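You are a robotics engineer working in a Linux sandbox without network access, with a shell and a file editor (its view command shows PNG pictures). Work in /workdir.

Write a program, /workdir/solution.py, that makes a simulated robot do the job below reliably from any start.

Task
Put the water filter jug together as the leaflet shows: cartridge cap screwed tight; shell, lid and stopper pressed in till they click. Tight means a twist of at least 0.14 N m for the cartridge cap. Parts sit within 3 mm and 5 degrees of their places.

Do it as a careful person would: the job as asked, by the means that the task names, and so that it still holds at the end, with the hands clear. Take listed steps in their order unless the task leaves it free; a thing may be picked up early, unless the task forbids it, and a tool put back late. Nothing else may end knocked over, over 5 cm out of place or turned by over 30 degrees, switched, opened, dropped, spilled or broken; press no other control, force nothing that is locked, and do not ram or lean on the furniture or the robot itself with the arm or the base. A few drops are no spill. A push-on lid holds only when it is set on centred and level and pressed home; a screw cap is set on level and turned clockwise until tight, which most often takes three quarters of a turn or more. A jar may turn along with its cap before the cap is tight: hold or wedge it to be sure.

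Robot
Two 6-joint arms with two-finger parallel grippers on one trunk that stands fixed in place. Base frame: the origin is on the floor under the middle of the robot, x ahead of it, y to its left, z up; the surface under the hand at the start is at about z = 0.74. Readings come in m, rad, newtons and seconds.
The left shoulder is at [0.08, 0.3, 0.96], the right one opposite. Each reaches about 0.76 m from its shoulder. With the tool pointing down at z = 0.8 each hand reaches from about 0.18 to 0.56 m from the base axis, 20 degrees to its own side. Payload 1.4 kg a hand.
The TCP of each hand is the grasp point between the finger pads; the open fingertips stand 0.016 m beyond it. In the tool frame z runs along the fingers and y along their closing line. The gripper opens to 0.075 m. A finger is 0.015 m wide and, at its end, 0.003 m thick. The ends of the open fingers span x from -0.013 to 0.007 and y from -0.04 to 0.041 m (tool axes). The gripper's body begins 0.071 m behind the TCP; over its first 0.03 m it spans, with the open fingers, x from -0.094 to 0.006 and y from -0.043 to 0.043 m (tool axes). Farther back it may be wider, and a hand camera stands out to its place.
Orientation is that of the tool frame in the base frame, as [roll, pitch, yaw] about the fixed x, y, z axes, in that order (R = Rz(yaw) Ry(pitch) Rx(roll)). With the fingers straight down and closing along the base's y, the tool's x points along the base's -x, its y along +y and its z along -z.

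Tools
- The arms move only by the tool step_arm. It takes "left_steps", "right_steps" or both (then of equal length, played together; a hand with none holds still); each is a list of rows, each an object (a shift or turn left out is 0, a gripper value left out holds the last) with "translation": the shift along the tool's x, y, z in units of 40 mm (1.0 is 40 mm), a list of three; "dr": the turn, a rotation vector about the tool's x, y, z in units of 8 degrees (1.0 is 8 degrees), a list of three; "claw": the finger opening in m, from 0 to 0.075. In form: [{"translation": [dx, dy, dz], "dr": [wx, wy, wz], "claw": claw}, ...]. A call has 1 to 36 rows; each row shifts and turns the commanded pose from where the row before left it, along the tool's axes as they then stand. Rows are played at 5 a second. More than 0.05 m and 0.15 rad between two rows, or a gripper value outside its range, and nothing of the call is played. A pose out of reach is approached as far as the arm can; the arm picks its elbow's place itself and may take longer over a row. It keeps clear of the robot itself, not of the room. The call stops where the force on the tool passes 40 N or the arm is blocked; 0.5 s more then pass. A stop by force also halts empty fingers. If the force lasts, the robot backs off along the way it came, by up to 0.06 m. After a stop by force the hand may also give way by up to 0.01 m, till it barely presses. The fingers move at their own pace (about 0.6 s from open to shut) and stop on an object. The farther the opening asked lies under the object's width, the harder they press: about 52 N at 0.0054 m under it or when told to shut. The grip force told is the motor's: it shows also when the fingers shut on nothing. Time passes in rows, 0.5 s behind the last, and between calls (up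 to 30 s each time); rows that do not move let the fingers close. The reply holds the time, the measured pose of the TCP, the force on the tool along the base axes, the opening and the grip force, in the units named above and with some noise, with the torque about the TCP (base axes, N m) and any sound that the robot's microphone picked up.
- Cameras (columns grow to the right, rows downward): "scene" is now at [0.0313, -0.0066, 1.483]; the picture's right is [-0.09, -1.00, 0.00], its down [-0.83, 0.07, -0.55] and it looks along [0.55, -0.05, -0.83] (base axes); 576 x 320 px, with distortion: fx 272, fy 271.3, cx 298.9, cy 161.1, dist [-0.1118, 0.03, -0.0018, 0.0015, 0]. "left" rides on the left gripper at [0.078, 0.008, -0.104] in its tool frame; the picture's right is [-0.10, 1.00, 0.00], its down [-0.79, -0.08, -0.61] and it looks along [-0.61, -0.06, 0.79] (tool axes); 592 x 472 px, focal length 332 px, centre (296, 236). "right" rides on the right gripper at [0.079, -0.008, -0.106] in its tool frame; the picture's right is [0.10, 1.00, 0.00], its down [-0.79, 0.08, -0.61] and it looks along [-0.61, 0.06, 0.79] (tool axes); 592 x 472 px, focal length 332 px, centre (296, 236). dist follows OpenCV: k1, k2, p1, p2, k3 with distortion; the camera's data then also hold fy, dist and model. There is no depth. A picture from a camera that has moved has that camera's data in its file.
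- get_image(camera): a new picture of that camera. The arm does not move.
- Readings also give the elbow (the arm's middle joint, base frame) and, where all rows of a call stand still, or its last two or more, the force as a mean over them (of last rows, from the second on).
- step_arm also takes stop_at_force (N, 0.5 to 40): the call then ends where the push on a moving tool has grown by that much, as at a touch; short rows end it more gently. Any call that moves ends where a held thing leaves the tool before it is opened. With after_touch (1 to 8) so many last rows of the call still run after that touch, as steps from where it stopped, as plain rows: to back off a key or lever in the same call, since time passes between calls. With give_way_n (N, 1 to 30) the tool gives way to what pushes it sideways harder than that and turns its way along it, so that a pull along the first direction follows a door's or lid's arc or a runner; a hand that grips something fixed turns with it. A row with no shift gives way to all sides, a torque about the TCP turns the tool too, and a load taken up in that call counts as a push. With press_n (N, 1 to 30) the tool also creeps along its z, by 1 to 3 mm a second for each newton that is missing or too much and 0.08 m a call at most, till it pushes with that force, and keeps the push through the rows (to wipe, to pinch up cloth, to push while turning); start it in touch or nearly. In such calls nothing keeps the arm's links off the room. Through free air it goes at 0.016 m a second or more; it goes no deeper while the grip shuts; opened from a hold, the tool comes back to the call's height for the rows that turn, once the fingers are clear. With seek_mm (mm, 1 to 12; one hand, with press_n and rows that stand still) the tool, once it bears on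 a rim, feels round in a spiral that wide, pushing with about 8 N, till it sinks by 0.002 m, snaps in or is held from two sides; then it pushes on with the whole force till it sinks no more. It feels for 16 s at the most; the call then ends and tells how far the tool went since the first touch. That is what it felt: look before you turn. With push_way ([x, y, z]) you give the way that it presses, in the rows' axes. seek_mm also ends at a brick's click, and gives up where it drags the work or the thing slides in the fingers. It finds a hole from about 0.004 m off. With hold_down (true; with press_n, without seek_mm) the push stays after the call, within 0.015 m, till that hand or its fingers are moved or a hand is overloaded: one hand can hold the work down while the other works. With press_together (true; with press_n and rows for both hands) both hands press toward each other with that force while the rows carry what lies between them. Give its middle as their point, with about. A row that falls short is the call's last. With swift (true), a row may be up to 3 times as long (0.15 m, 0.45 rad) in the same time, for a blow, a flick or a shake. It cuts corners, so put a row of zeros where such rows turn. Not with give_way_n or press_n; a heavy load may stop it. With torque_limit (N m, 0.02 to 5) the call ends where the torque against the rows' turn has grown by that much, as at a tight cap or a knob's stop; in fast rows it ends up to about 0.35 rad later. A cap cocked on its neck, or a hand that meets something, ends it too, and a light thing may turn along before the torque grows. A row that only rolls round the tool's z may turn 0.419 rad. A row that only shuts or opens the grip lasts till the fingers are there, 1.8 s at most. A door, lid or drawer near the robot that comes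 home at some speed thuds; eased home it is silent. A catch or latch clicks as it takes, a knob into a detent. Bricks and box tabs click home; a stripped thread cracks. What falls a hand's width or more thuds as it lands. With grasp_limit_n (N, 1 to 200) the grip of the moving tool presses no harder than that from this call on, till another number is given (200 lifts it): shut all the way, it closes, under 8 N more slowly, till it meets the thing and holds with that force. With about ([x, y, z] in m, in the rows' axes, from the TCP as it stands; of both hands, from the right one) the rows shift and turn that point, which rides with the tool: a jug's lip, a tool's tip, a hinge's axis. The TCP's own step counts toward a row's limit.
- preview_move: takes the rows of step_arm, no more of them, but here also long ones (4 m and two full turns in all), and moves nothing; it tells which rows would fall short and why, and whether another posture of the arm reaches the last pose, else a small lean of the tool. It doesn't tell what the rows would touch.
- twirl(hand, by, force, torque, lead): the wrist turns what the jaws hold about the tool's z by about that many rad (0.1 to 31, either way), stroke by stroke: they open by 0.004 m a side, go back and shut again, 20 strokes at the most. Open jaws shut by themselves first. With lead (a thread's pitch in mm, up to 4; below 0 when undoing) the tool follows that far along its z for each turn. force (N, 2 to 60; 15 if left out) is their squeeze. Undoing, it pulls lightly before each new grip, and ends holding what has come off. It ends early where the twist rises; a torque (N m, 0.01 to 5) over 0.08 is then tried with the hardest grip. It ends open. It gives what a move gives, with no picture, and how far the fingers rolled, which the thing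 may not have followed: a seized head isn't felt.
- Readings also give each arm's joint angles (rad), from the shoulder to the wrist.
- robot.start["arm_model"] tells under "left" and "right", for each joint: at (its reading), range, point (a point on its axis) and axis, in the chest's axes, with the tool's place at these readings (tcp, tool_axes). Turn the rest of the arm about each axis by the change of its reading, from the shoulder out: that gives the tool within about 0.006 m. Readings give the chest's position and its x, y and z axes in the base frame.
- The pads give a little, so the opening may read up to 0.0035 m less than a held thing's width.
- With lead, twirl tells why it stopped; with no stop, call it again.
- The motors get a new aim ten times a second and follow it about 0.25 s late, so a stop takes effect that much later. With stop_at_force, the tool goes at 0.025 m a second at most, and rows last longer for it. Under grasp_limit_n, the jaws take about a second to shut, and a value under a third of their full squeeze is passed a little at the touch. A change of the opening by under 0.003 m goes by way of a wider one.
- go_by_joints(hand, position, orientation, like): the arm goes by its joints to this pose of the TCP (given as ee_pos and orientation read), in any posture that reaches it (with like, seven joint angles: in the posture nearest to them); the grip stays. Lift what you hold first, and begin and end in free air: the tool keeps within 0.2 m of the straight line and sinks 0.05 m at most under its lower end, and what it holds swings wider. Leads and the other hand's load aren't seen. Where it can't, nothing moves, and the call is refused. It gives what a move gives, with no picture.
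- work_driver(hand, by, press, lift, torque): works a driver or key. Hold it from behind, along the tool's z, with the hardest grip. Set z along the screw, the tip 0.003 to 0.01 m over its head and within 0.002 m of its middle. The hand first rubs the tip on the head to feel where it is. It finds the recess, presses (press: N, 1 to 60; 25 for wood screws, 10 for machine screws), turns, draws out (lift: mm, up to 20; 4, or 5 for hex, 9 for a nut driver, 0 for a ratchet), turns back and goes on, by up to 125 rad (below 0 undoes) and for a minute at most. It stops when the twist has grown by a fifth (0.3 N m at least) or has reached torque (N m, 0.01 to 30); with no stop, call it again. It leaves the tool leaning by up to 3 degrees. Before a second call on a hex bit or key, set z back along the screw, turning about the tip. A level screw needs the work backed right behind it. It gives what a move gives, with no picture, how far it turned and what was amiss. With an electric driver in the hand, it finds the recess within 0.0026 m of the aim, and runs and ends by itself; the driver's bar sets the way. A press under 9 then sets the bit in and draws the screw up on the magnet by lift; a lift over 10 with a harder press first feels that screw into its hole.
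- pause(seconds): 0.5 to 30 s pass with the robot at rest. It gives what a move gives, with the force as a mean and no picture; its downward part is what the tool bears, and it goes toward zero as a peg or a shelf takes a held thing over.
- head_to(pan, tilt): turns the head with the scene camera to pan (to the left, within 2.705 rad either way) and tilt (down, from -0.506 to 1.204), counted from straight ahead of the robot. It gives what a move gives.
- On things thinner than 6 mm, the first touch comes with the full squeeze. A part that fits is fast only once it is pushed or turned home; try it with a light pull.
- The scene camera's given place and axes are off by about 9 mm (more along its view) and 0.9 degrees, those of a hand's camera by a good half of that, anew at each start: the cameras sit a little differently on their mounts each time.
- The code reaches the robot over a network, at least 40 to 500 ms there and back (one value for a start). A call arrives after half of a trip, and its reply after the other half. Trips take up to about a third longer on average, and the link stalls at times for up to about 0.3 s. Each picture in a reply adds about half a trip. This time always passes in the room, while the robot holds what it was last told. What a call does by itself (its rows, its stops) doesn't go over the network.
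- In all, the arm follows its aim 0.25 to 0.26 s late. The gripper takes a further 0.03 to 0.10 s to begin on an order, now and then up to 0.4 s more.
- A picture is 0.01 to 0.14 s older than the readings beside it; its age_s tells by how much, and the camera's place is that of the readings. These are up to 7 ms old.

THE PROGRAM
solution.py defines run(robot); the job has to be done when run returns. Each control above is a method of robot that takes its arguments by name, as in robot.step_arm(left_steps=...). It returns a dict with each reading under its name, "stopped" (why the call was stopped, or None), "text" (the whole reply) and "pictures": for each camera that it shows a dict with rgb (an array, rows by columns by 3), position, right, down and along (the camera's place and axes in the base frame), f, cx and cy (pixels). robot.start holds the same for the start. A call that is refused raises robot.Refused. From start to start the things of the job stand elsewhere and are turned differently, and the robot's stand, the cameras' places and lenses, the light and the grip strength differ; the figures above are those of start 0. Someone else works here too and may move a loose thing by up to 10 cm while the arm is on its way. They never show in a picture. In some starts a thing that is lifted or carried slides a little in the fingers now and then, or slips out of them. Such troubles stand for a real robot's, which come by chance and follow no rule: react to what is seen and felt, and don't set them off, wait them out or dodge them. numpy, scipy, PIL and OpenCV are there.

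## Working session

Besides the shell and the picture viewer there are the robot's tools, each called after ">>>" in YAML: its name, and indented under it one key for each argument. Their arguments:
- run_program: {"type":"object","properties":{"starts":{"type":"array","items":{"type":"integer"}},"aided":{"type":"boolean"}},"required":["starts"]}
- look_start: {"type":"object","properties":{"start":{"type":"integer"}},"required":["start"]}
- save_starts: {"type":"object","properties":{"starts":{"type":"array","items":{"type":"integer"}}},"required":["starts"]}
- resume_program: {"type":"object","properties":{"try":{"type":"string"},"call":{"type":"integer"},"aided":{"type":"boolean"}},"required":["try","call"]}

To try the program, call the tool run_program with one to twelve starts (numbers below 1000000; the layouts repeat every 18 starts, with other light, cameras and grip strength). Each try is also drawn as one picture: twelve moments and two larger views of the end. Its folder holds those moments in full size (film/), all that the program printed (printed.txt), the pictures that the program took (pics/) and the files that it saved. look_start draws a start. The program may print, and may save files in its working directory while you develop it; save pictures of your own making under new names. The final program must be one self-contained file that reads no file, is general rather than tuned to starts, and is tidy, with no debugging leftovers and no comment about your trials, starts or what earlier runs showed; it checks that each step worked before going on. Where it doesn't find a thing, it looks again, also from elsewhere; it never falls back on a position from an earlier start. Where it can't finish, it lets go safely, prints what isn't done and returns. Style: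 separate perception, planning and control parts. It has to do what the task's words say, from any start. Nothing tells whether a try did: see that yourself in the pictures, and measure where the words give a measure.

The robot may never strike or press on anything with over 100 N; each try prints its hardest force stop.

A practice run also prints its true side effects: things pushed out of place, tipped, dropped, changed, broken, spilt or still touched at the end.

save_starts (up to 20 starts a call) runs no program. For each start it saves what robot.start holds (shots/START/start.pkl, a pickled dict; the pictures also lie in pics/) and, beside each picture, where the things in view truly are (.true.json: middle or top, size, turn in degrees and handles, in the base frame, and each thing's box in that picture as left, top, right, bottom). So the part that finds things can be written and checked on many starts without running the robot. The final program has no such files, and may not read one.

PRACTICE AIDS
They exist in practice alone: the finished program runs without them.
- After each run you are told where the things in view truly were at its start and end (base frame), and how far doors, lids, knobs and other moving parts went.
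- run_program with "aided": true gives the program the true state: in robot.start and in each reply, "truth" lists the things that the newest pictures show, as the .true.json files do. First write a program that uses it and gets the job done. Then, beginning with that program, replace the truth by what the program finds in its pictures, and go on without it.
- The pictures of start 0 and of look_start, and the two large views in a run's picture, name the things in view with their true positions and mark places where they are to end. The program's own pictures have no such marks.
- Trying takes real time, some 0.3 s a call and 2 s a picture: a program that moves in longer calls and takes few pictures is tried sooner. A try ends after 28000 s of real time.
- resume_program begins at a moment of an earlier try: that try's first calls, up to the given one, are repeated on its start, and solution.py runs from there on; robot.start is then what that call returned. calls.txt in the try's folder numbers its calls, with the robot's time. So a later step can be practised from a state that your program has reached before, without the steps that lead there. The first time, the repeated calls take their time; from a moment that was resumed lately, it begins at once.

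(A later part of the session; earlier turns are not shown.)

```bash
cd /workdir && ls -la . src dev tmp runs && cat src/00_geometry.py src/10_parts.py
```

```text
.:
total 40
drwxr-xr-x  9 agent agent 4096 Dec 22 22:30 .
drwxr-xr-x 22 root  root  4096 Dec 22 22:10 ..
drwxr-xr-x  2 agent agent 4096 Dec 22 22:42 dev
drwxr-xr-x  2 agent agent 4096 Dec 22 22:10 pics
drwxr-xr-x 11 agent agent 4096 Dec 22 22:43 runs
drwxr-xr-x 20 agent agent 4096 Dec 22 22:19 shots
-rw-r--r--  1 agent agent 2717 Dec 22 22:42 solution.py
drwxr-xr-x  2 agent agent 4096 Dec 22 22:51 src
drwxr-xr-x  3 agent agent 4096 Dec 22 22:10 start0
drwxr-xr-x  2 agent agent 4096 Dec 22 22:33 tmp

dev:
total 44
drwxr-xr-x 2 agent agent 4096 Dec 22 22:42 .
drwxr-xr-x 9 agent agent 4096 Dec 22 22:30 ..
-rw-r--r-- 1 agent agent 2011 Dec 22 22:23 base0.py
-rw-r--r-- 1 agent agent 2396 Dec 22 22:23 exp1.py
-rw-r--r-- 1 agent agent 1920 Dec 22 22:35 exp2.py
-rw-r--r-- 1 agent agent  706 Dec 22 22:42 exp3.py
-rw-r--r-- 1 agent agent 4265 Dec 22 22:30 shapes0.py
-rw-r--r-- 1 agent agent 9264 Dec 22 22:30 vis0.py

runs:
total 44
drwxr-xr-x 11 agent agent 4096 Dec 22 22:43 .
drwxr-xr-x  9 agent agent 4096 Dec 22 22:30 ..
drwxr-xr-x  3 agent agent 4096 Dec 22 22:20 002_start0
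drwxr-xr-x  4 agent agent 4096 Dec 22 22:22 003_start0
drwxr-xr-x  4 agent agent 4096 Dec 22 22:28 004_start0
drwxr-xr-x  4 agent agent 4096 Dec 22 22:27 004_start18
drwxr-xr-x  4 agent agent 4096 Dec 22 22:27 004_start36
drwxr-xr-x  4 agent agent 4096 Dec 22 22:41 005_start0
drwxr-xr-x  4 agent agent 4096 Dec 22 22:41 005_start10
drwxr-xr-x  4 agent agent 4096 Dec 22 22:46 006_start0
drwxr-xr-x  4 agent agent 4096 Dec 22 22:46 006_start9

src:
total 64
drwxr-xr-x 2 agent agent  4096 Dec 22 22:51 .
drwxr-xr-x 9 agent agent  4096 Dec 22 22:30 ..
-rw-r--r-- 1 agent agent  2539 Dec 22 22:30 00_geometry.py
-rw-r--r-- 1 agent agent  7568 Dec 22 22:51 10_parts.py
-rw-r--r-- 1 agent agent 13172 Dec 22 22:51 20_vision.py
-rw-r--r-- 1 agent agent  3567 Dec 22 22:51 40_kinematics.py
-rw-r--r-- 1 agent agent 13205 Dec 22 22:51 50_planning.py
-rw-r--r-- 1 agent agent  6173 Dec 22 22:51 60_control.py

tmp:
total 11488
drwxr-xr-x 2 agent agent    4096 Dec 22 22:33 .
drwxr-xr-x 9 agent agent    4096 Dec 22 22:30 ..
-rw-r--r-- 1 agent agent  374135 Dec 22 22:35 a.png
-rw-r--r-- 1 agent agent 2493691 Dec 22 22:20 all_a.png
-rw-r--r-- 1 agent agent 2537748 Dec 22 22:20 all_b.png
-rw-r--r-- 1 agent agent 4813102 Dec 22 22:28 b.png
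-rw-r--r-- 1 agent agent    3495 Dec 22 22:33 fing.py
-rw-r--r-- 1 agent agent    9038 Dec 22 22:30 fit0.pkl
-rw-r--r-- 1 agent agent     834 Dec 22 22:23 kin0.py
-rw-r--r-- 1 agent agent    2182 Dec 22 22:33 kin1.py
-rw-r--r-- 1 agent agent 1486907 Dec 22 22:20 leaf0.png
-rw-r--r-- 1 agent agent    3557 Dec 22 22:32 prof.py
-rw-r--r-- 1 agent agent    1175 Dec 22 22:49 t.py
-rw-r--r-- 1 agent agent     603 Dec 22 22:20 tab.py
import numpy as np
import cv2
from scipy.spatial.transform import Rotation

# ======================================================================================
# Geometry
# ======================================================================================

UP = np.array([0.0, 0.0, 1.0])
DEG = np.pi / 180
MM = 0.001


def unit(v):
    v = np.asarray(v, float)
    return v / np.maximum(np.linalg.norm(v, axis=-1, keepdims=True), 1e-12)


def norm(v):
    return float(np.linalg.norm(v))


def flat(v):
    """The horizontal part of a vector."""
    return np.array([v[0], v[1], 0.0])


def heading(angle):
    return np.array([np.cos(angle), np.sin(angle), 0.0])


def bearing(v):
    return float(np.arctan2(v[1], v[0]))


def wrap(angle):
    return (angle + np.pi) % (2 * np.pi) - np.pi


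def angle_between(a, b):
    return float(np.arccos(np.clip(unit(a) @ unit(b), -1, 1)))


def rot(vector):
    return cv2.Rodrigues(np.array(vector, float))[0]


def rotvec(matrix):
    return Rotation.from_matrix(matrix).as_rotvec()


def rot_x(a):
    return rot([a, 0, 0])


def rot_y(a):
    return rot([0, a, 0])


def rot_z(a):
    return rot([0, 0, a])


def swing(a, b):
    """The shortest rotation that takes direction a to direction b."""
    axis = np.cross(a, b)
    if norm(axis) < 1e-9:
        axis = across(a)[0]
    return rot(unit(axis) * angle_between(a, b))


def across(axis, toward=(1.0, 0.13, 0.07)):
    """Two unit vectors square to an axis, the first as near to `toward` as can be."""
    first = unit(np.asarray(toward) - axis * (axis @ toward) + 1e-9)
    return first, np.cross(axis, first)


class Pose:
    """A rigid frame: rotation R and origin p."""

    def __init__(self, R=np.eye(3), p=(0, 0, 0)):
        self.R, self.p = np.array(R, float), np.array(p, float)

    def __matmul__(self, other):
        return Pose(self.R @ other.R, self.R @ other.p + self.p)

    def apply(self, points):
        return np.asarray(points) @ self.R.T + self.p

    def inverse(self):
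        return Pose(self.R.T, -self.R.T @ self.p)

    def shifted(self, by):
        return Pose(self.R, self.p + by)

    def turned(self, R, about):
        return Pose(R @ self.R, about + R @ (self.p - about))

    def toward(self, other, share):
        turn = rot(rotvec(other.R @ self.R.T) * share)
        return Pose(turn @ self.R, self.p + share * (other.p - self.p))

    def gap(self, other):
        """Distance and angle to another frame."""
        return norm(other.p - self.p), norm(rotvec(self.R.T @ other.R))


# ======================================================================================
# The parts
# ======================================================================================

class Shape:
    """A body of revolution. The profile lists (radius, height) in mm: out along the underside,
    up the outer wall and back in over the top. A third entry of 0 marks a corner that shows no line."""

    def __init__(self, name, colour, profile):
        self.name, self.colour = name, colour
        self.corners = np.array([c[:2] for c in profile], float) * MM
        self.sharp = np.array([c[0] > 0 and c[2:] != (0,) for c in profile])
        self.ends = np.roll(self.corners, -1, axis=0)
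        self.normals = unit((self.ends - self.corners)[:, ::-1] * [1, -1])
        self.radius, self.height = self.corners.max(axis=0)


class Body:
    """A shape at a place: the middle of its underside and the direction of its axis."""

    def __init__(self, shape, foot, axis=UP):
        self.shape, self.foot, self.axis = shape, np.array(foot, float), unit(axis)

    def at(self, height):
        return self.foot + height * self.axis

    @property
    def centre(self):
        return self.at(self.shape.height / 2)

    @property
    def top(self):
        return self.at(self.shape.height)

    @property
    def tilt(self):
        return angle_between(self.axis, UP)

    def moved(self, pose):
        return Body(self.shape, pose.apply(self.foot), pose.R @ self.axis)

    def shifted(self, by):
        return Body(self.shape, self.foot + by, self.axis)

    def cast(self, eye, rays):
        """Where rays from the eye first meet the body: multiples of each ray, and the normals there."""
        start = eye - self.foot
        z0, dz = start @ self.axis, (rays @ self.axis)[:, None]
        side0, side = start - z0 * self.axis, rays - dz * self.axis
        a, b, c = (side ** 2).sum(1)[:, None], (side @ side0)[:, None], side0 @ side0
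        (r1, h1), (r2, h2) = self.shape.corners.T, self.shape.ends.T
        level = np.abs(h2 - h1) < 1e-6
        slope = (r2 - r1) / np.where(level, 1, h2 - h1)
        r0, dr = r1 + slope * (z0 - h1), slope * dz
        with np.errstate(all="ignore"):
            t = (h1 - z0) / dz
            r = np.sqrt(a * t * t + 2 * b * t + c)
            hits = np.where(level & (t > 0) & ((r - r1) * (r - r2) <= 0), t, np.inf)
            qa, qb, qc = a - dr * dr, b - r0 * dr, c - r0 * r0
            root = np.sqrt(qb * qb - qa * qc)
            for t in ((-qb - root) / qa, (-qb + root) / qa):
                h = z0 + t * dz
                met = ~level & (t > 0) & ((h - h1) * (h - h2) <= 0)
                hits = np.minimum(hits, np.where(met, t, np.inf))
        face, t = hits.argmin(1), hits.min(1)
        outward = unit(side0 + np.where(np.isfinite(t), t, 0)[:, None] * side)
        normal = self.shape.normals[face]
        return t, normal[:, :1] * outward + normal[:, 1:] * self.axis

    def lines(self, eye, spacing):
        """Points along the rims and the flanks seen from the eye, with tangents and outward directions."""
        shape = self.shape
        e1, e2 = across(self.axis, eye - self.foot)
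        eye_r, eye_z = (eye - self.foot) @ e1, (eye - self.foot) @ self.axis
        rows = []
        for i, ((r, z), (r2, z2), (nr, nz)) in enumerate(zip(shape.corners, shape.ends, shape.normals)):
            if shape.sharp[i]:
                phi = np.linspace(-np.pi, np.pi, max(10, int(2 * np.pi * r / spacing)), endpoint=False)
                out = unit(shape.normals[i] + shape.normals[i - 1])
                rows.append(np.c_[phi, np.tile([r, z, *out, 0], (len(phi), 1))])
            count = int(np.hypot(r2 - r, z2 - z) / spacing + 0.3)
            cosine = (nr * r - nz * (eye_z - z)) / (nr * eye_r) if nr > 0.5 else 1
            if count and abs(cosine) < 1:
                s = (np.arange(count) + 0.5) / count
                for phi in (np.arccos(cosine), -np.arccos(cosine)):
                    rows.append(np.c_[np.full(count, phi), r + s * (r2 - r), z + s * (z2 - z),
                                      np.tile([nr, nz, 1], (count, 1))])
        phi, r, z, nr, nz, flank = np.vstack(rows).T[:, :, None]
        radial = np.cos(phi) * e1 + np.sin(phi) * e2
        tangent = np.where(flank > 0, nr * self.axis - nz * radial, np.cos(phi) * e2 - np.sin(phi) * e1)
        return self.foot + r * radial + z * self.axis, tangent, nr * radial + nz * self.axis


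class Part(Shape):
    """A shape that is to be fitted, with what it takes to handle it. Lengths are in mm.

    seat, mouth, release: heights over the fitted tank's underside of the part's own underside when it
        is home, of the rim that it has to pass, and of its underside when the fingers let go.
    width, tips, wall: the thickness between the pads, the height on the part down to which the
        fingertips reach, and the radius of the wall if only that is pinched.
    lean: the most, in degrees, that the fingers may lean from the axis inside the tank.
    rests: the tilts, in degrees, at which it can lie on a table.
    press: the finger opening with which it is pressed till it clicks."""

    def __init__(self, name, colour, profile, seat, mouth, release, width, tips, lean, wall=0, rests=(0,), press=None):
        super().__init__(name, colour, profile)
        self.seat, self.mouth, self.release = seat * MM, mouth * MM, release * MM
        self.width, self.tips, self.wall = width * MM, tips * MM, wall * MM
        self.lean, self.rests = lean * DEG, np.array(rests) * DEG
        self.press = None if press is None else press * MM


JUG = Shape("jug", "glass", [(0, 0), (60.2, 0), (64.5, 170), (61.9, 170), (57.2, 4, 0), (0, 4)])
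TANK = Part("tank", "white", [(26.4, 0), (53.7, 0), (57.4, 50), (67, 50), (67, 53), (57.5, 53), (58, 72), (55.3, 72),
                              (50.7, 2.5, 0), (26.4, 2.5)],
            seat=0, mouth=50, release=0, width=3, tips=56, wall=56.5, lean=45)
SHELL = Part("cartridge shell", "blue", [(0, 0), (23.2, 0), (25.2, 3, 0), (25.4, 38), (31, 38), (31, 42), (25.3, 42),
                                         (25.3, 75), (22, 75), (22, 3, 0), (0, 3)],
             seat=-35.5, mouth=2.5, release=-24, width=50.6, tips=57, lean=38, rests=(0, 81), press=43)
BLOCK = Part("carbon block", "black", [(0, 0.4), (20.7, 0.4), (21, 2, 0), (21, 60, 0), (20.7, 61.6), (0, 61.6)],
             seat=-32.5, mouth=39.5, release=-1, width=42, tips=44, lean=45, rests=(0, 90))
SCREEN = Part("screen", "white", [(0, 0), (21, 0), (21, 2), (5.7, 2), (5.7, 18, 0), (5, 19.5), (0, 19.5)],
              seat=29.5, mouth=39.5, release=30, width=11.4, tips=6, lean=45)
CAP = Part("cartridge cap", "white", [(0, 0), (29.5, 0), (29.5, 26), (0, 26)],
           seat=27, mouth=39.5, release=30, width=59, tips=10, lean=36)
LID = Part("lid", "blue", [(18.5, 10), (52.7, 7, 0), (52.7, 0), (54.7, 0), (54.7, 8.5), (60, 8.5), (60, 11), (42, 13.5, 0),
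                           (21.9, 15.2), (21.9, 28), (18.5, 28)],
           seat=63.5, mouth=72, release=64, width=43.8, tips=17, lean=45, press=36)
STOPPER = Part("stopper", "white", [(0, 0), (16.5, 0), (16.5, 9.8), (22, 9.8), (21.8, 12.3), (8.8, 12.7), (8.8, 27, 0),
                                    (8.3, 28.6), (0, 28.6)],
               seat=81.5, mouth=91.5, release=82, width=17.6, tips=15.5, lean=45, press=0)
PARTS = (TANK, SHELL, BLOCK, SCREEN, CAP, LID, STOPPER)  # in the leaflet's order
TANK_OVER_JUG = 0.120

TABLE_Z = 0.74
BOARD_SIZE = np.array([0.22, 0.66, 0.016])
BOARD_Z = TABLE_Z + BOARD_SIZE[2]
```

```bash
cd /workdir && cat src/20_vision.py
```

```text
# ======================================================================================
# Perception: fitting outlines to pictures
# ======================================================================================

PAINT = {"white": (200, 202, 200), "blue": (55, 105, 185), "black": (40, 40, 42)}
GROUND_PAINT = (125.0, 95.0, 60.0)
# One finger's outline as its hand's camera sees it, in tool axes, y counted from the pad.
FINGER = MM * np.array([(3.2, 25.2, -60.2), (5.6, 23.3, -49.4), (5.5, 7.5, -11.4), (5.3, 2.6, 16.3),
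                        (3.9, 0.3, 16.8), (-8.6, -0.4, 12.9), (-55.4, 2.5, -40.2)])


def sample(image, xy):
    """Bilinear look-up of an image at pixel positions of shape (n, m, 2)."""
    xy = xy.astype(np.float32)
    return cv2.remap(image, xy[..., 0], xy[..., 1], cv2.INTER_LINEAR, borderMode=cv2.BORDER_REPLICATE)


def camera_of(picture):
    axes = np.c_[picture["right"], picture["down"], picture["along"]]
    return Pose(Rotation.from_matrix(axes).as_matrix(), picture["position"])


def finger_outlines(opening):
    return [(FINGER + [0, opening / 2, 0]) * [1, side, 1] for side in (1, -1)]


class View:
    """A picture freed of distortion, with its camera's frame."""

    def __init__(self, picture, camera=None, zoom=1):
        self.camera = camera or camera_of(picture)
        self.f = zoom * float(picture["f"])
        self.middle = zoom * np.array([picture["cx"], picture["cy"]]) - 0.5
        self.rgb = np.asarray(picture["rgb"], np.float32)
        if "dist" in picture:
            lens = np.array([[picture["f"], 0, picture["cx"] - 0.5], [0, picture["fy"], picture["cy"] - 0.5], [0, 0, 1]])
            ideal = np.array([[self.f, 0, self.middle[0]], [0, self.f, self.middle[1]], [0, 0, 1]])
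            size = (zoom * self.rgb.shape[1], zoom * self.rgb.shape[0])
            maps = cv2.initUndistortRectifyMap(lens, np.array(picture["dist"], float), None, ideal, size, cv2.CV_32FC1)
            self.rgb = cv2.remap(self.rgb, *maps, cv2.INTER_CUBIC, borderMode=cv2.BORDER_REPLICATE).clip(0, 255)
        elif zoom != 1:
            self.rgb = cv2.resize(self.rgb, None, fx=zoom, fy=zoom, interpolation=cv2.INTER_CUBIC).clip(0, 255)
        self.smooth = cv2.GaussianBlur(self.rgb, (0, 0), 0.6)
        self.gx = cv2.Scharr(self.smooth, -1, 1, 0) / 32
        self.gy = cv2.Scharr(self.smooth, -1, 0, 1) / 32
        self.free = np.zeros(self.rgb.shape[:2], np.uint8)
        self.free[3:-3, 3:-3] = 1
        self._coarse = None

    def project(self, points):
        local = (np.asarray(points) - self.camera.p) @ self.camera.R
        return self.middle + self.f * local[..., :2] / np.maximum(local[..., 2:], 0.005)

    def rays(self, pixels):
        xy = (np.asarray(pixels, float) - self.middle) / self.f
        return np.concatenate([xy, np.ones_like(xy[..., :1])], -1) @ self.camera.R.T

    def on_level(self, pixels, z):
        """The points at height z that these pixels show."""
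        rays = self.rays(pixels)
        return self.camera.p + rays * (z - self.camera.p[2]) / np.minimum(rays[..., 2:], -1e-3)

    def shows(self, pixels):
        x, y = np.rint(pixels).astype(int).T
        return self.free[np.clip(y, 0, len(self.free) - 1), np.clip(x, 0, self.free.shape[1] - 1)] > 0

    def cover(self, points, margin=3):
        """Leaves out the area that a polygon in space hides."""
        polygon = [np.rint(self.project(points)).astype(np.int32)]
        cv2.fillPoly(self.free, polygon, 0)
        cv2.polylines(self.free, polygon, True, 0, 2 * margin + 1)

    def cover_gripper(self, tool, opening):
        for finger in finger_outlines(opening):
            self.cover(tool.apply(finger))
        self.cover(tool.apply([(5 * MM, y, z) for y, z in ((-0.1, -0.057), (0.1, -0.057), (0.1, -0.1), (-0.1, -0.1))]))

    def normals(self, points, tangents):
        along = unit(self.project(points + 1e-4 * tangents) - self.project(points))
        return along[:, ::-1] * [1, -1]

    def slopes(self, points, normals):
        """How far each point's image moves along its normal, per metre that the point moves."""
        local = (points - self.camera.p) @ self.camera.R
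        depth = local[:, 2:]
        return (self.f / depth * np.c_[normals, -(normals * local[:, :2] / depth).sum(1)]) @ self.camera.R.T

    def paint(self, pixels, bodies):
        """The colours that the bodies, lit from above, should have at these pixels."""
        rays = self.rays(pixels)
        depth, colour = np.full(len(rays), np.inf), np.tile(GROUND_PAINT, (len(rays), 1))
        for body in bodies:
            t, normal = body.cast(self.camera.p, rays)
            nearer = t < depth
            depth[nearer] = t[nearer]
            colour[nearer] = (0.6 + 0.4 * normal[nearer, 2:]) * PAINT[body.shape.colour]
        return colour

    def edges(self, pixels, normals, contrast, reach):
        """For each outline point: how far along its normal the best fitting edge lies, and how clear it is."""
        steps = np.arange(-2 * reach - 1, 2 * reach + 1.01, 0.5)
        xy = pixels[:, None] + steps[:, None] * normals[:, None]
        gx, gy = sample(self.gx, xy), sample(self.gy, xy)
        nx, ny = normals.T[:, :, None, None].astype(np.float32)
        crossing, along = gx * nx + gy * ny, gx * ny - gy * nx
        size = np.sqrt(np.einsum("ijk,ijk->ij", crossing, crossing))
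        level = 1.2 + 0.02 * sample(self.smooth, xy[:, ::3]).mean(axis=(1, 2))[:, None]
        clear = np.maximum(size - 1.5 * np.sqrt(np.einsum("ijk,ijk->ij", along, along)), 0) / level
        clear = clear ** 2 / (1 + clear ** 2) * (0.8 + 0.2 * np.tanh(clear / 6))
        clear *= np.einsum("ijk,ik->ij", crossing, contrast.astype(np.float32)) >= -0.1 * size
        before, here, after = size[:, :-2], size[:, 1:-1], size[:, 2:]
        clear = clear[:, 1:-1] * ((here >= before) & (here > after))
        offset = steps[1:-1] + 0.25 * np.clip((after - before) / np.maximum(2 * here - before - after, 1e-6), -1, 1)
        pick = np.arange(len(pixels)), (clear * np.exp(-0.5 * (offset / reach) ** 2)).argmax(1)
        return offset[pick], clear[pick]

    def coarse(self):
        """Colour gradients at half size, scaled by the brightness around them, in a blank frame."""
        if self._coarse is None:
            small = cv2.pyrDown(self.rgb)
            scale = self.free[::2, ::2, None] / (48 + cv2.blur(small.mean(2), (7, 7))[..., None])
            self._coarse = [np.pad(scale * cv2.Scharr(small, -1, *d), ((80, 80), (80, 80), (0, 0))) for d in ((1, 0), (0, 1))]
        return self._coarse


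def outline(view, bodies, others=(), pitch=3.0):
    """The visible edge points of bodies, their tangents, and the colour step expected across each."""
    eye = view.camera.p
    lines = [b.lines(eye, pitch * norm(b.centre - eye) / view.f) for b in bodies]
    points, tangents, outward = (np.vstack(column) for column in zip(*lines))
    seen = view.shows(view.project(points))
    solid = [b for b in (*bodies, *others) if b.shape.colour in PAINT]
    for body in solid:
        seen[seen] = body.cast(eye, points[seen] + 0.15 * MM * outward[seen] - eye)[0] > 1
    points, tangents = points[seen], tangents[seen]
    pixels, normals = view.project(points), view.normals(points, tangents)
    colour = view.paint(np.vstack([pixels - 0.5 * normals, pixels + 0.5 * normals]), solid)
    step = colour[len(pixels):] - colour[:len(pixels)]
    return points, tangents, unit(step) * (np.linalg.norm(step, axis=1, keepdims=True) > 18)


def robust_step(jacobian, offset, clear, reach, stiffness, so_far):
    """One step of a reweighted least-squares fit to edges under a prior. Also gives each point's agreement."""
    step = np.zeros(len(so_far))
    for _ in range(4):
        weighted = jacobian.T * (clear / (1 + ((offset - jacobian @ step) / (0.5 * reach)) ** 2) ** 1.5)
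        step = np.linalg.solve(weighted @ jacobian + stiffness, weighted @ offset - stiffness @ so_far)
    return step, clear * np.exp(-0.5 * ((offset - jacobian @ step) / 0.8) ** 2)


def refine(view, bodies, others=(), reaches=(4, 3, 2, 1.5, 1, 1), place_sd=0.03, axis_sd=0.1):
    """Moves bodies as one until their outline lies on the picture's edges. Gives the match, 0 to 1, and them."""
    pivot, total, match, moved = bodies[0].centre, np.zeros(6), 0.0, list(bodies)
    stiffness = 4 * np.diag(np.r_[np.ones(3) / np.square(place_sd), np.full(3, axis_sd ** -2)])
    for reach in reaches:
        points, tangents, contrast = outline(view, moved, others)
        if len(points) < 15:
            return 0.0, moved
        normals = view.normals(points, tangents)
        offset, clear = view.edges(view.project(points), normals, contrast, reach)
        slope = view.slopes(points, normals)
        jacobian = np.c_[slope, np.cross(points - moved[0].centre, slope)]
        step, agreement = robust_step(jacobian, offset, clear, reach, stiffness, total)
        total += step
        moved = [b.moved(Pose().turned(rot(total[3:]), pivot).shifted(total[:3])) for b in bodies]
        match = float(agreement.sum() / (len(agreement) + 5))
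    return match, moved


def slide(view, bodies, others, window, count=3):
    """Slides the bodies' outline over a window of the picture. Gives the best scores with the bodies moved there."""
    points, tangents, contrast = outline(view, bodies, others, 5.0)
    if len(points) < 12:
        return []
    keep = slice(None, None, 1 + len(points) // 160)
    cells = np.rint(view.project(points[keep]) / 2).astype(int) + 80
    normals = view.normals(points[keep], tangents[keep])
    half = int(np.clip(window / 2, 2, 78))
    score = np.zeros((2 * half + 1, 2 * half + 1), np.float32)
    for (x, y), (nx, ny), step in zip(cells, normals.astype(np.float32), contrast[keep].astype(np.float32)):
        gx, gy = (g[y - half:y + half + 1, x - half:x + half + 1] for g in view.coarse())
        crossing, along = gx * nx + gy * ny, gx * ny - gy * nx
        size = np.einsum("ijk,ijk->ij", crossing, crossing)
        score += (crossing @ step >= 0) * size / (1 + size + 6 * np.einsum("ijk,ijk->ij", along, along))
    ys, xs = np.nonzero(score >= cv2.dilate(score, np.ones((5, 5))))
    eye, centre, found = view.camera.p, bodies[0].centre, []
    for i in np.argsort(-score[ys, xs])[:count]:
        ray = view.rays(view.project(centre) + 2.0 * np.array([xs[i] - half, ys[i] - half]))
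        shift = ray * ((centre - eye) @ view.camera.R[:, 2]) + eye - centre
        found.append((float(score[ys[i], xs[i]]) / (len(cells) + 3), [b.shifted(shift) for b in bodies]))
    return found


def best_first(scored):
    return sorted(scored, key=lambda entry: -entry[0])


def locate(view, bodies, others=(), radius=0.015, axis_sd=0.1):
    """Finds bodies, as one, within a radius of where they are expected. Gives the match and them."""
    sight = bodies[0].centre - view.camera.p
    steps = int(np.clip(radius / (0.03 * norm(sight)), 1, 4))
    trials = []
    for depth in np.linspace(-0.8, 0.8, 2 * steps + 1) * radius:
        trials += slide(view, [b.shifted(unit(sight) * depth) for b in bodies], others, view.f * radius / norm(sight))
    starts = [bodies] + [moved for _, moved in best_first(trials)[:4]]
    match, found = best_first(refine(view, start, others, axis_sd=axis_sd) for start in starts)[0]
    return refine(view, found, others, (1.5, 1, 1), axis_sd=axis_sd) if match > 0 else (match, found)


def calibrate_mount(shots, stated):
    """Where a hand's camera truly sits in the tool frame, from (picture, opening) pairs that show the fingers."""
    views = [View(picture) for picture, _ in shots]
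    models = []
    for _, opening in shots:
        rows = [(a + s * (b - a), side * unit(b - a))
                for side, finger in zip((1, -1), finger_outlines(opening))
                for a, b, count in zip(finger, finger[1:], (6, 24, 10, 2, 5, 24))
                for s in (np.arange(count) + 1.5) / (count + 2)]
        models.append([np.array(column) for column in zip(*rows)])
    stiffness = np.diag([0.004 ** -2] * 3 + [0.006 ** -2] * 3)

    def fit(error, reaches):
        for reach in reaches:
            terms = []
            for view, (points, tangents) in zip(views, models):
                view.camera = Pose(rot(error[3:]) @ stated.R, stated.p + error[:3])
                pixels, normals = view.project(points), view.normals(points, tangents)
                offset, clear = view.edges(pixels, normals, np.full((len(points), 3), -0.58), reach)
                slope = view.slopes(points, normals)
                terms.append((-np.c_[slope, np.cross(points - view.camera.p, slope)], offset, clear * view.shows(pixels)))
            step, agreement = robust_step(*map(np.concatenate, zip(*terms)), reach, stiffness, error)
            error = error + step
        return float(agreement.mean()), error

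    starts = [np.r_[stated.R @ shift, 0, 0, 0] for shift in 0.008 * np.vstack([np.zeros(3), np.eye(3), -np.eye(3)])]
    _, error = best_first(fit(start, (12, 10, 8, 6, 4, 3, 2)) for start in starts)[0]
    match, error = fit(error, (2, 1.5, 1, 1, 1))
    return match, Pose(rot(error[3:]) @ stated.R, stated.p + error[:3])
```

```bash
cd /workdir && cat src/40_kinematics.py src/50_planning.py
```

```text
# ======================================================================================
# Planning: the arm's kinematics
# ======================================================================================

SIDES = {"left": 1, "right": -1}
POINTING_DOWN = np.diag([-1.0, 1.0, -1.0])
UPPER_ARM, FOREARM, FOREARM_BEND = 0.264, np.hypot(0.245, 0.06), np.arctan2(0.06, 0.245)
WRIST_LINK, WRIST_IN_TOOL = 0.074, np.array([-0.044, 0, -0.1663])
# Joints: base turn, shoulder, elbow, wrist pitch, wrist sway, wrist roll.
JOINT_LOW = np.array([-1.9, -1.2, FOREARM_BEND + 0.25, -1.536, -1.536, -2.059])
JOINT_HIGH = np.array([1.9, 2.059, 2.9, 1.536, 1.536, 2.059])
JOINT_STIFFNESS = np.array([80.0, 80, 80, 10, 10, 10])
MAX_OPENING = 0.075


def arm_base(hand):
    return np.array([0.06, 0.3 * SIDES[hand], 0.96])


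def tool_axes(yaw, lean):
    """The fingers point down, leaning toward the direction yaw; the camera is on the other side."""
    return rot_z(yaw) @ rot_y(-lean) @ POINTING_DOWN


def solve_joints(hand, R, p):
    """Joint angles for tool poses (n, 3, 3), (n, 3), and how far each posture is from the nearest limit."""
    wrist = p + R @ WRIST_IN_TOOL - arm_base(hand)
    base = np.arctan2(wrist[:, 1], wrist[:, 0])
    M = Rotation.from_rotvec(-base[:, None] * UP).as_matrix() @ R @ POINTING_DOWN
    pitch = np.arctan2(M[:, 0, 2], M[:, 2, 2])
    out = np.hypot(wrist[:, 0], wrist[:, 1]) - 0.02 + WRIST_LINK * np.sin(pitch)
    up = wrist[:, 2] + WRIST_LINK * np.cos(pitch)
    bend = np.arccos(np.clip((out ** 2 + up ** 2 - UPPER_ARM ** 2 - FOREARM ** 2) / (2 * UPPER_ARM * FOREARM), -1, 1))
    shoulder = np.arctan2(out, up) - np.arctan2(FOREARM * np.sin(bend), UPPER_ARM + FOREARM * np.cos(bend))
    elbow = bend + FOREARM_BEND
    joints = np.c_[base, shoulder, elbow, np.pi + pitch - shoulder - elbow,
                   -np.arcsin(M[:, 1, 2].clip(-1, 1)), np.arctan2(M[:, 1, 0], M[:, 1, 1])]
    return joints, np.minimum(joints - JOINT_LOW, JOINT_HIGH - joints).min(1)


def joints_at(hand, pose):
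    return solve_joints(hand, pose.R[None], pose.p[None])[0][0]


def slack_at(hand, pose):
    return float(solve_joints(hand, pose.R[None], pose.p[None])[1][0])


def place_links(hand, joints):
    """For postures (n, 6): the tool's axes and place, and the places of the elbow and the forearm's end."""
    base, shoulder, elbow, wrist, sway, roll = joints.T
    outward = np.c_[np.cos(base), np.sin(base), 0 * base]

    def link(length, angle):
        return length * (np.sin(angle)[:, None] * outward + np.cos(angle)[:, None] * UP)

    at_elbow = arm_base(hand) + 0.02 * outward + link(UPPER_ARM, shoulder)
    at_forearm = at_elbow + link(FOREARM, shoulder + elbow - FOREARM_BEND)
    pitch = shoulder + elbow + wrist
    turn = Rotation.from_euler("ZYX", np.c_[base, pitch - np.pi, sway]) * Rotation.from_rotvec(roll[:, None] * UP)
    R = turn.as_matrix() @ POINTING_DOWN
    return R, at_forearm + link(WRIST_LINK, pitch) - R @ WRIST_IN_TOOL, at_elbow, at_forearm


def poses_at(hand, joints):
    return [Pose(R, p) for R, p in zip(*place_links(hand, np.atleast_2d(joints))[:2])]


def pushing_aim(hand, pose, force, point):
    """What to command so that the soft joints, held at a pose, push with a force at a point, without torque."""
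    joints = joints_at(hand, pose)
    local = pose.inverse().apply(point)
    here, *nudged = (p.apply(local) for p in poses_at(hand, joints + 1e-5 * np.eye(7, 6, -1)))
    torques = (np.array(nudged) - here) @ force / 1e-5
    return poses_at(hand, joints + torques / JOINT_STIFFNESS)[0]


# ======================================================================================
# Planning: grasps, regrasps and paths
# ======================================================================================

PINCH = MM * np.array([-2.0, 0, 8])  # the point between the pads that a part's axis passes through
TIP_CORNERS = MM * np.array([(5.0, 0, 16.5), (-9, 0, 14)])
HEADINGS = np.arange(0, 360, 10) * DEG
REGRASP_COST = 3.0
STROKE = 30 * DEG  # the least that the hand must swing to either side to screw the cap on


def hand_balls(opening):
    """Balls that cover a hand, in tool axes: x, y, z, radius, and the room wanted around each."""
    half = opening / 2 / MM
    balls = [(x, side * (half + y), z, radius, room) for side in (1, -1) for x, y, z, radius, room in (
        (3, 1.5, 14.5, 2, 4), (-7, 1.5, 12, 2, 4), (2, 3, 0, 3.5, 6), (-16, 3, 0, 3.5, 6), (0, 5, -15, 5.5, 10),
        (-27, 5, -15, 5.5, 10), (-3, 9, -33, 9, 15), (-38, 9, -33, 9, 15), (-7, 13, -57, 13, 20), (-35, 13, -57, 13, 20),
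        (-62, 13, -59, 13, 20))]
    balls += [(x, y, -82, 16, 20) for x in (-80, -44, -9) for y in (-32, 0, 32)]
    balls += [(-44, 0, -120, 34, 20), (-44, 0, -166, 48, 20), (25, 0, -102, 10, 20), (55, 0, -106, 10, 20), (84, 0, -112, 25, 20)]
    return MM * np.array(balls, float)


def load_balls(held):
    """Balls that cover a part in the hand."""
    radius = min(held.shape.height / 2, 0.02)
    e1, e2 = across(held.axis)
    return np.array([(*(held.at(h) + (held.shape.radius - radius) * (np.cos(a) * e1 + np.sin(a) * e2)), 1.15 * radius, 0.02)
                     for h in (radius, held.shape.height - radius) for a in np.arange(8) * np.pi / 4])


def opening_for(part):
    return min(MAX_OPENING, part.width + 0.03)


def grasp(part, lean, side=1):
    """The part as it lies in the tool frame when the fingers hold it, leaning from its axis."""
    axis = -np.array([np.sin(lean), 0, np.cos(lean)])
    height = part.tips + ((PINCH - TIP_CORNERS) @ axis).max()
    return Body(part, PINCH - height * axis + [0, side * part.wall, 0], axis)


def touch(part, lean):
    """The part as it lies in the tool frame when the fingertips rest on its top."""
    axis = -np.array([np.sin(lean), 0, np.cos(lean)])
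    return Body(part, TIP_CORNERS[0] - part.height * axis, axis)


def lean_of(held):
    return float(np.arctan2(-held.axis[0], -held.axis[2]))


def carrying(pose, held, body):
    """The tool pose nearest to a given one at which a held part coincides with a body."""
    R = swing(pose.R @ held.axis, body.axis) @ pose.R
    return Pose(R, body.foot - R @ held.foot)


def all_round(held, body):
    """The tool poses, all round a body's axis, at which a held part coincides with it."""
    R = Rotation.from_rotvec(HEADINGS[:, None] * body.axis).as_matrix() @ swing(held.axis, body.axis)
    return R, body.foot - R @ held.foot


def backing(R):
    """The way along which a hand comes to a part on the table and leaves it."""
    return unit(UP - R[..., 2])


def turned_over(body):
    return Body(body.shape, body.top, -body.axis)


class Planner:
    def __init__(self, scene):
        self.scene = scene

    def room(self, hand, joints, opening, held=None, ignore=(), beside=None):
        """For each posture: the least clearance of the arm, as a share of the clearance wanted."""
        centres, radius, wanted = self.arm_balls(hand, joints, opening, held)
        distance = self.scene.distance(centres.reshape(-1, 3), ignore).reshape(centres.shape[:2])
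        if beside is not None:
            for centre, size in zip(*beside):
                distance = np.minimum(distance, np.linalg.norm(centres - centre, axis=2) - size)
        return ((distance - radius) / wanted).min(1)

    @staticmethod
    def arm_balls(hand, joints, opening, held=None):
        R, p, elbow, forearm = place_links(hand, joints)
        balls = hand_balls(opening) if held is None else np.vstack([hand_balls(opening), load_balls(held)])
        shares = np.linspace(0, 1, 5)[:, None]
        centres = np.concatenate([p[:, None] + balls[:, :3] @ R.transpose(0, 2, 1),
                                  elbow[:, None] + shares * (forearm - elbow)[:, None]], axis=1)
        return centres, np.r_[balls[:, 3], np.full(5, 0.05)], np.r_[balls[:, 4], np.full(5, 0.02)]

    def cost(self, hand, R, p, opening, shifts, ignore):
        """How awkward tool poses are: infinite if, with their shifts and small corrections, they can't be taken."""
        joints, slack = solve_joints(hand, R, p)
        cost = np.full(len(p), np.inf)
        good = np.flatnonzero(slack > 0.03)
        if not len(good):
            return cost
        R, p, slack = R[good], p[good], slack[good]
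        room = self.room(hand, joints[good], opening, ignore=ignore)
        sideways = unit(np.cross(UP, p - arm_base(hand)))
        for shift in shifts:
            shifted, more = solve_joints(hand, R, p + np.broadcast_to(shift, (len(cost), 3))[good])
            slack = np.minimum(slack, more)
            room = np.minimum(room, self.room(hand, shifted, opening, ignore=ignore))
        for nod in (4 * DEG, -4 * DEG):
            slack = np.minimum(slack, solve_joints(hand, Rotation.from_rotvec(nod * sideways).as_matrix() @ R, p)[1])
        strain = 2 * np.exp(-slack.clip(0) / 0.12) + 6 * np.exp(-2.2 * room.clip(0)) + 0.12 * (joints[good, 4:] ** 2).sum(1)
        cost[good] = np.where((slack > 0.01) & (room > 0.15), strain, np.inf)
        return cost

    @staticmethod
    def cheapest(cost, R, p):
        best = int(np.argmin(cost))
        return float(cost[best]), Pose(R[best], p[best])

    def on_table(self, hand, held, body):
        """The best pose in which to take a body from the table, or leave it there, with a grasp."""
        R, p = all_round(held, body)
        cost = self.cost(hand, R, p, opening_for(body.shape), [0.045 * backing(R), 0.04 * UP], [body.shape])
        return self.cheapest(cost + 1.5 * R[:, 2, 1] ** 2, R, p)

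    def at_jug(self, hand, held):
        """The best pose in which to let a part go at its place in the jug."""
        part, lean = held.shape, lean_of(held)
        R, p = all_round(held, self.scene.seated(part, part.release))
        rise = max(TANK.height * (part is not TANK), part.mouth) + 0.02 - part.release
        cost = self.cost(hand, R, p, part.width, [rise * UP], [part, JUG])
        if part is CAP:
            turning, span = self.cost(hand, R, p, MAX_OPENING, [], [part, JUG]), round(STROKE / HEADINGS[1])
            cost = cost + 0.5 * np.minimum(np.roll(turning, span) + np.roll(turning, -span), np.roll(turning, 2 * span))
        excess = np.inf if abs(lean) > part.lean + 5 * DEG else 1.5 * (abs(lean - 10 * DEG) / (part.lean - 10 * DEG)) ** 3
        return self.cheapest(cost + excess, R, p)

    def pressing(self, hand, part, force):
        """The best lean and pose in which to push on a fitted part."""
        options = []
        for lean in np.arange(10, 46, 5) * DEG:
            body, held = self.scene.seated(part), touch(part, lean)
            R, p = all_round(held, body)
            cost, pose = self.cheapest(self.cost(hand, R, p, part.press, [0.06 * UP], [part, JUG]), R, p)
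            if np.isfinite(cost):
                slack = slack_at(hand, pushing_aim(hand, pose, -force * UP, body.top))
                options.append((cost + 3 * np.exp(-slack / 0.15) + 2 * lean, held, pose))
        return min(options, key=lambda option: option[0], default=(np.inf, None, None))

    def resting_places(self, part, tilt):
        """Free places on the board and the table where a part could be set down at a tilt."""
        bodies = []
        for spot in self.scene.free_spots(part, 0.05 if tilt == 0 else 0.08):
            for azimuth in np.arange(0, 360, 30) * DEG if 0 < tilt < 3 else [0]:
                bodies.append(self.scene.lying(part, spot, np.sin(tilt) * heading(azimuth) + np.cos(tilt) * UP))
        return bodies

    def next_move(self, body):
        """How to go on with a part on the table: (hand, grasp, pose to take it in, where to set it down).
        The last is None if it can go straight into the jug. Gives None if there is no way."""
        part = body.shape
        grasps = [(hand, grasp(part, lean * DEG, side)) for hand in SIDES for side in ((1, -1) if part.wall else (1,))
                  for lean in (-50, -45, -40, -30, -15, 0, 10, 15, 20, 25, 30, 35, 40, 45, 50, 55, 60, 70)]
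        picks = [self.on_table(hand, held, body) for hand, held in grasps]
        if part is BLOCK and body.tilt > 45 * DEG:
            picks = [min(pick, self.on_table(hand, held, turned_over(body)), key=lambda option: option[0])
                     for pick, (hand, held) in zip(picks, grasps)]
        to_pick = np.array([cost for cost, _ in picks])
        onward = np.array([self.at_jug(hand, held)[0] for hand, held in grasps])
        stops, places, table = [None] * len(grasps), [], np.zeros((0, len(grasps)))
        for regrasps, tilt in enumerate(part.rests, 1):
            if (to_pick + onward).min() < regrasps * (REGRASP_COST + 2):
                break
            more = self.resting_places(part, tilt)
            places += more
            rows = [[self.on_table(hand, held, place)[0] for hand, held in grasps] for place in more]
            table = np.vstack([table, np.reshape(rows, (-1, len(grasps)))])
            for _ in range(3 if places else 0):
                via = table + REGRASP_COST + (table + onward).min(1, keepdims=True)
                for g in np.flatnonzero(via.min(0) < onward):
                    onward[g], stops[g] = via[:, g].min(), places[via[:, g].argmin()]
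        best = int(np.argmin(to_pick + onward))
        return (*grasps[best], picks[best][1], stops[best]) if np.isfinite(to_pick[best] + onward[best]) else None

    def viewpoint(self, body, hands=SIDES, avoid=()):
        """A hand and a pose from which its camera sees a body well, from another side than the poses to avoid."""
        options = []
        target = body.centre
        top = max(body.foot[2], body.top[2]) + body.shape.radius * np.sin(body.tilt)
        for hand in hands:
            yaw, lean, rise = (a.ravel() for a in np.meshgrid(
                bearing(target - arm_base(hand)) + np.arange(-90, 91, 15) * DEG, np.arange(-10, 41, 10) * DEG, (0.055, 0.09, 0.14)))
            R = np.array([tool_axes(a, b) for a, b in zip(yaw, lean)])
            sight = R @ unit([-0.42, 0, 0.9])
            camera = R @ [0.079, 0, -0.106]
            p = target + sight * ((top + rise + camera[:, 2] - target[2]) / sight[:, 2])[:, None] - camera
            cost = self.cost(hand, R, p, MAX_OPENING, [], []) + 3 * lean.clip(0) ** 2 + 12 * rise
            line = target + np.linspace(0.1, 0.9, 9)[:, None, None] * (p + camera - target)
            gap = self.scene.distance(line.reshape(-1, 3), [body.shape], ground=False).reshape(9, -1).min(0)
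            cost += 2 * np.exp(-gap.clip(-0.01) / 0.012)
            for pose in avoid:
                cost += 4 * np.exp(-np.linalg.norm(p + camera - pose.apply([0.079, 0, -0.106]), axis=1) / 0.06)
            options.append((*self.cheapest(cost, R, p), hand))
        cost, pose, hand = min(options, key=lambda option: option[0])
        return (hand, pose) if np.isfinite(cost) else None

    def path(self, hand, start, goal, opening, held, beside):
        """Postures through which an arm gets from one pose to another, clear of everything; None if there are none."""
        ends = np.array([joints_at(hand, start), joints_at(hand, goal)])
        ignore = [held.shape] if held else []
        room_at_ends = self.room(hand, ends, opening, held, ignore, beside)

        def shortfall(route):
            joints = np.vstack([np.linspace(a, b, 2 + int(np.abs(b - a).max() / 0.035)) for a, b in zip(route, route[1:])])
            away = np.abs(joints[:, None] - ends).max(2)
            wanted = np.minimum(1.2, (room_at_ends - 0.15 + 2.5 * away).min(1))
            room = self.room(hand, joints, opening, held, ignore, beside, )
            return (wanted - room).max()

        def raised(pose, z, pull):
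            outward = flat(pose.p - arm_base(hand))
            p = pose.p - unit(outward) * min(pull, max(0.0, norm(outward) - 0.25)) + max(0.0, z - pose.p[2]) * UP
            trials = [Pose(rot(np.cross(unit(outward), UP) * nod) @ pose.R, p) for nod in np.arange(0, 70, 5) * DEG]
            return next((joints_at(hand, t) for t in trials if slack_at(hand, t) > 0.08), joints_at(hand, pose))

        levels = [(z, pull) for z in (0.86, 0.93, 1.0, 1.06, 1.12) for pull in (0, 0.1, 0.3)]
        firsts = [ends[0]] + [raised(start, *level) for level in levels]
        lasts = [ends[1]] + [raised(goal, *level) for level in levels]
        routes = [np.array([ends[0], a, b, ends[1]]) for a in np.unique(firsts, axis=0) for b in np.unique(lasts, axis=0)]
        routes.sort(key=lambda route: np.linalg.norm(np.diff(route, axis=0), axis=1).sum())
        best, least = None, 0.6
        for route in routes:
            lack = shortfall(route)
            if lack <= 0:
                return route
            if lack < least:
                best, least = route, lack
        return best
```

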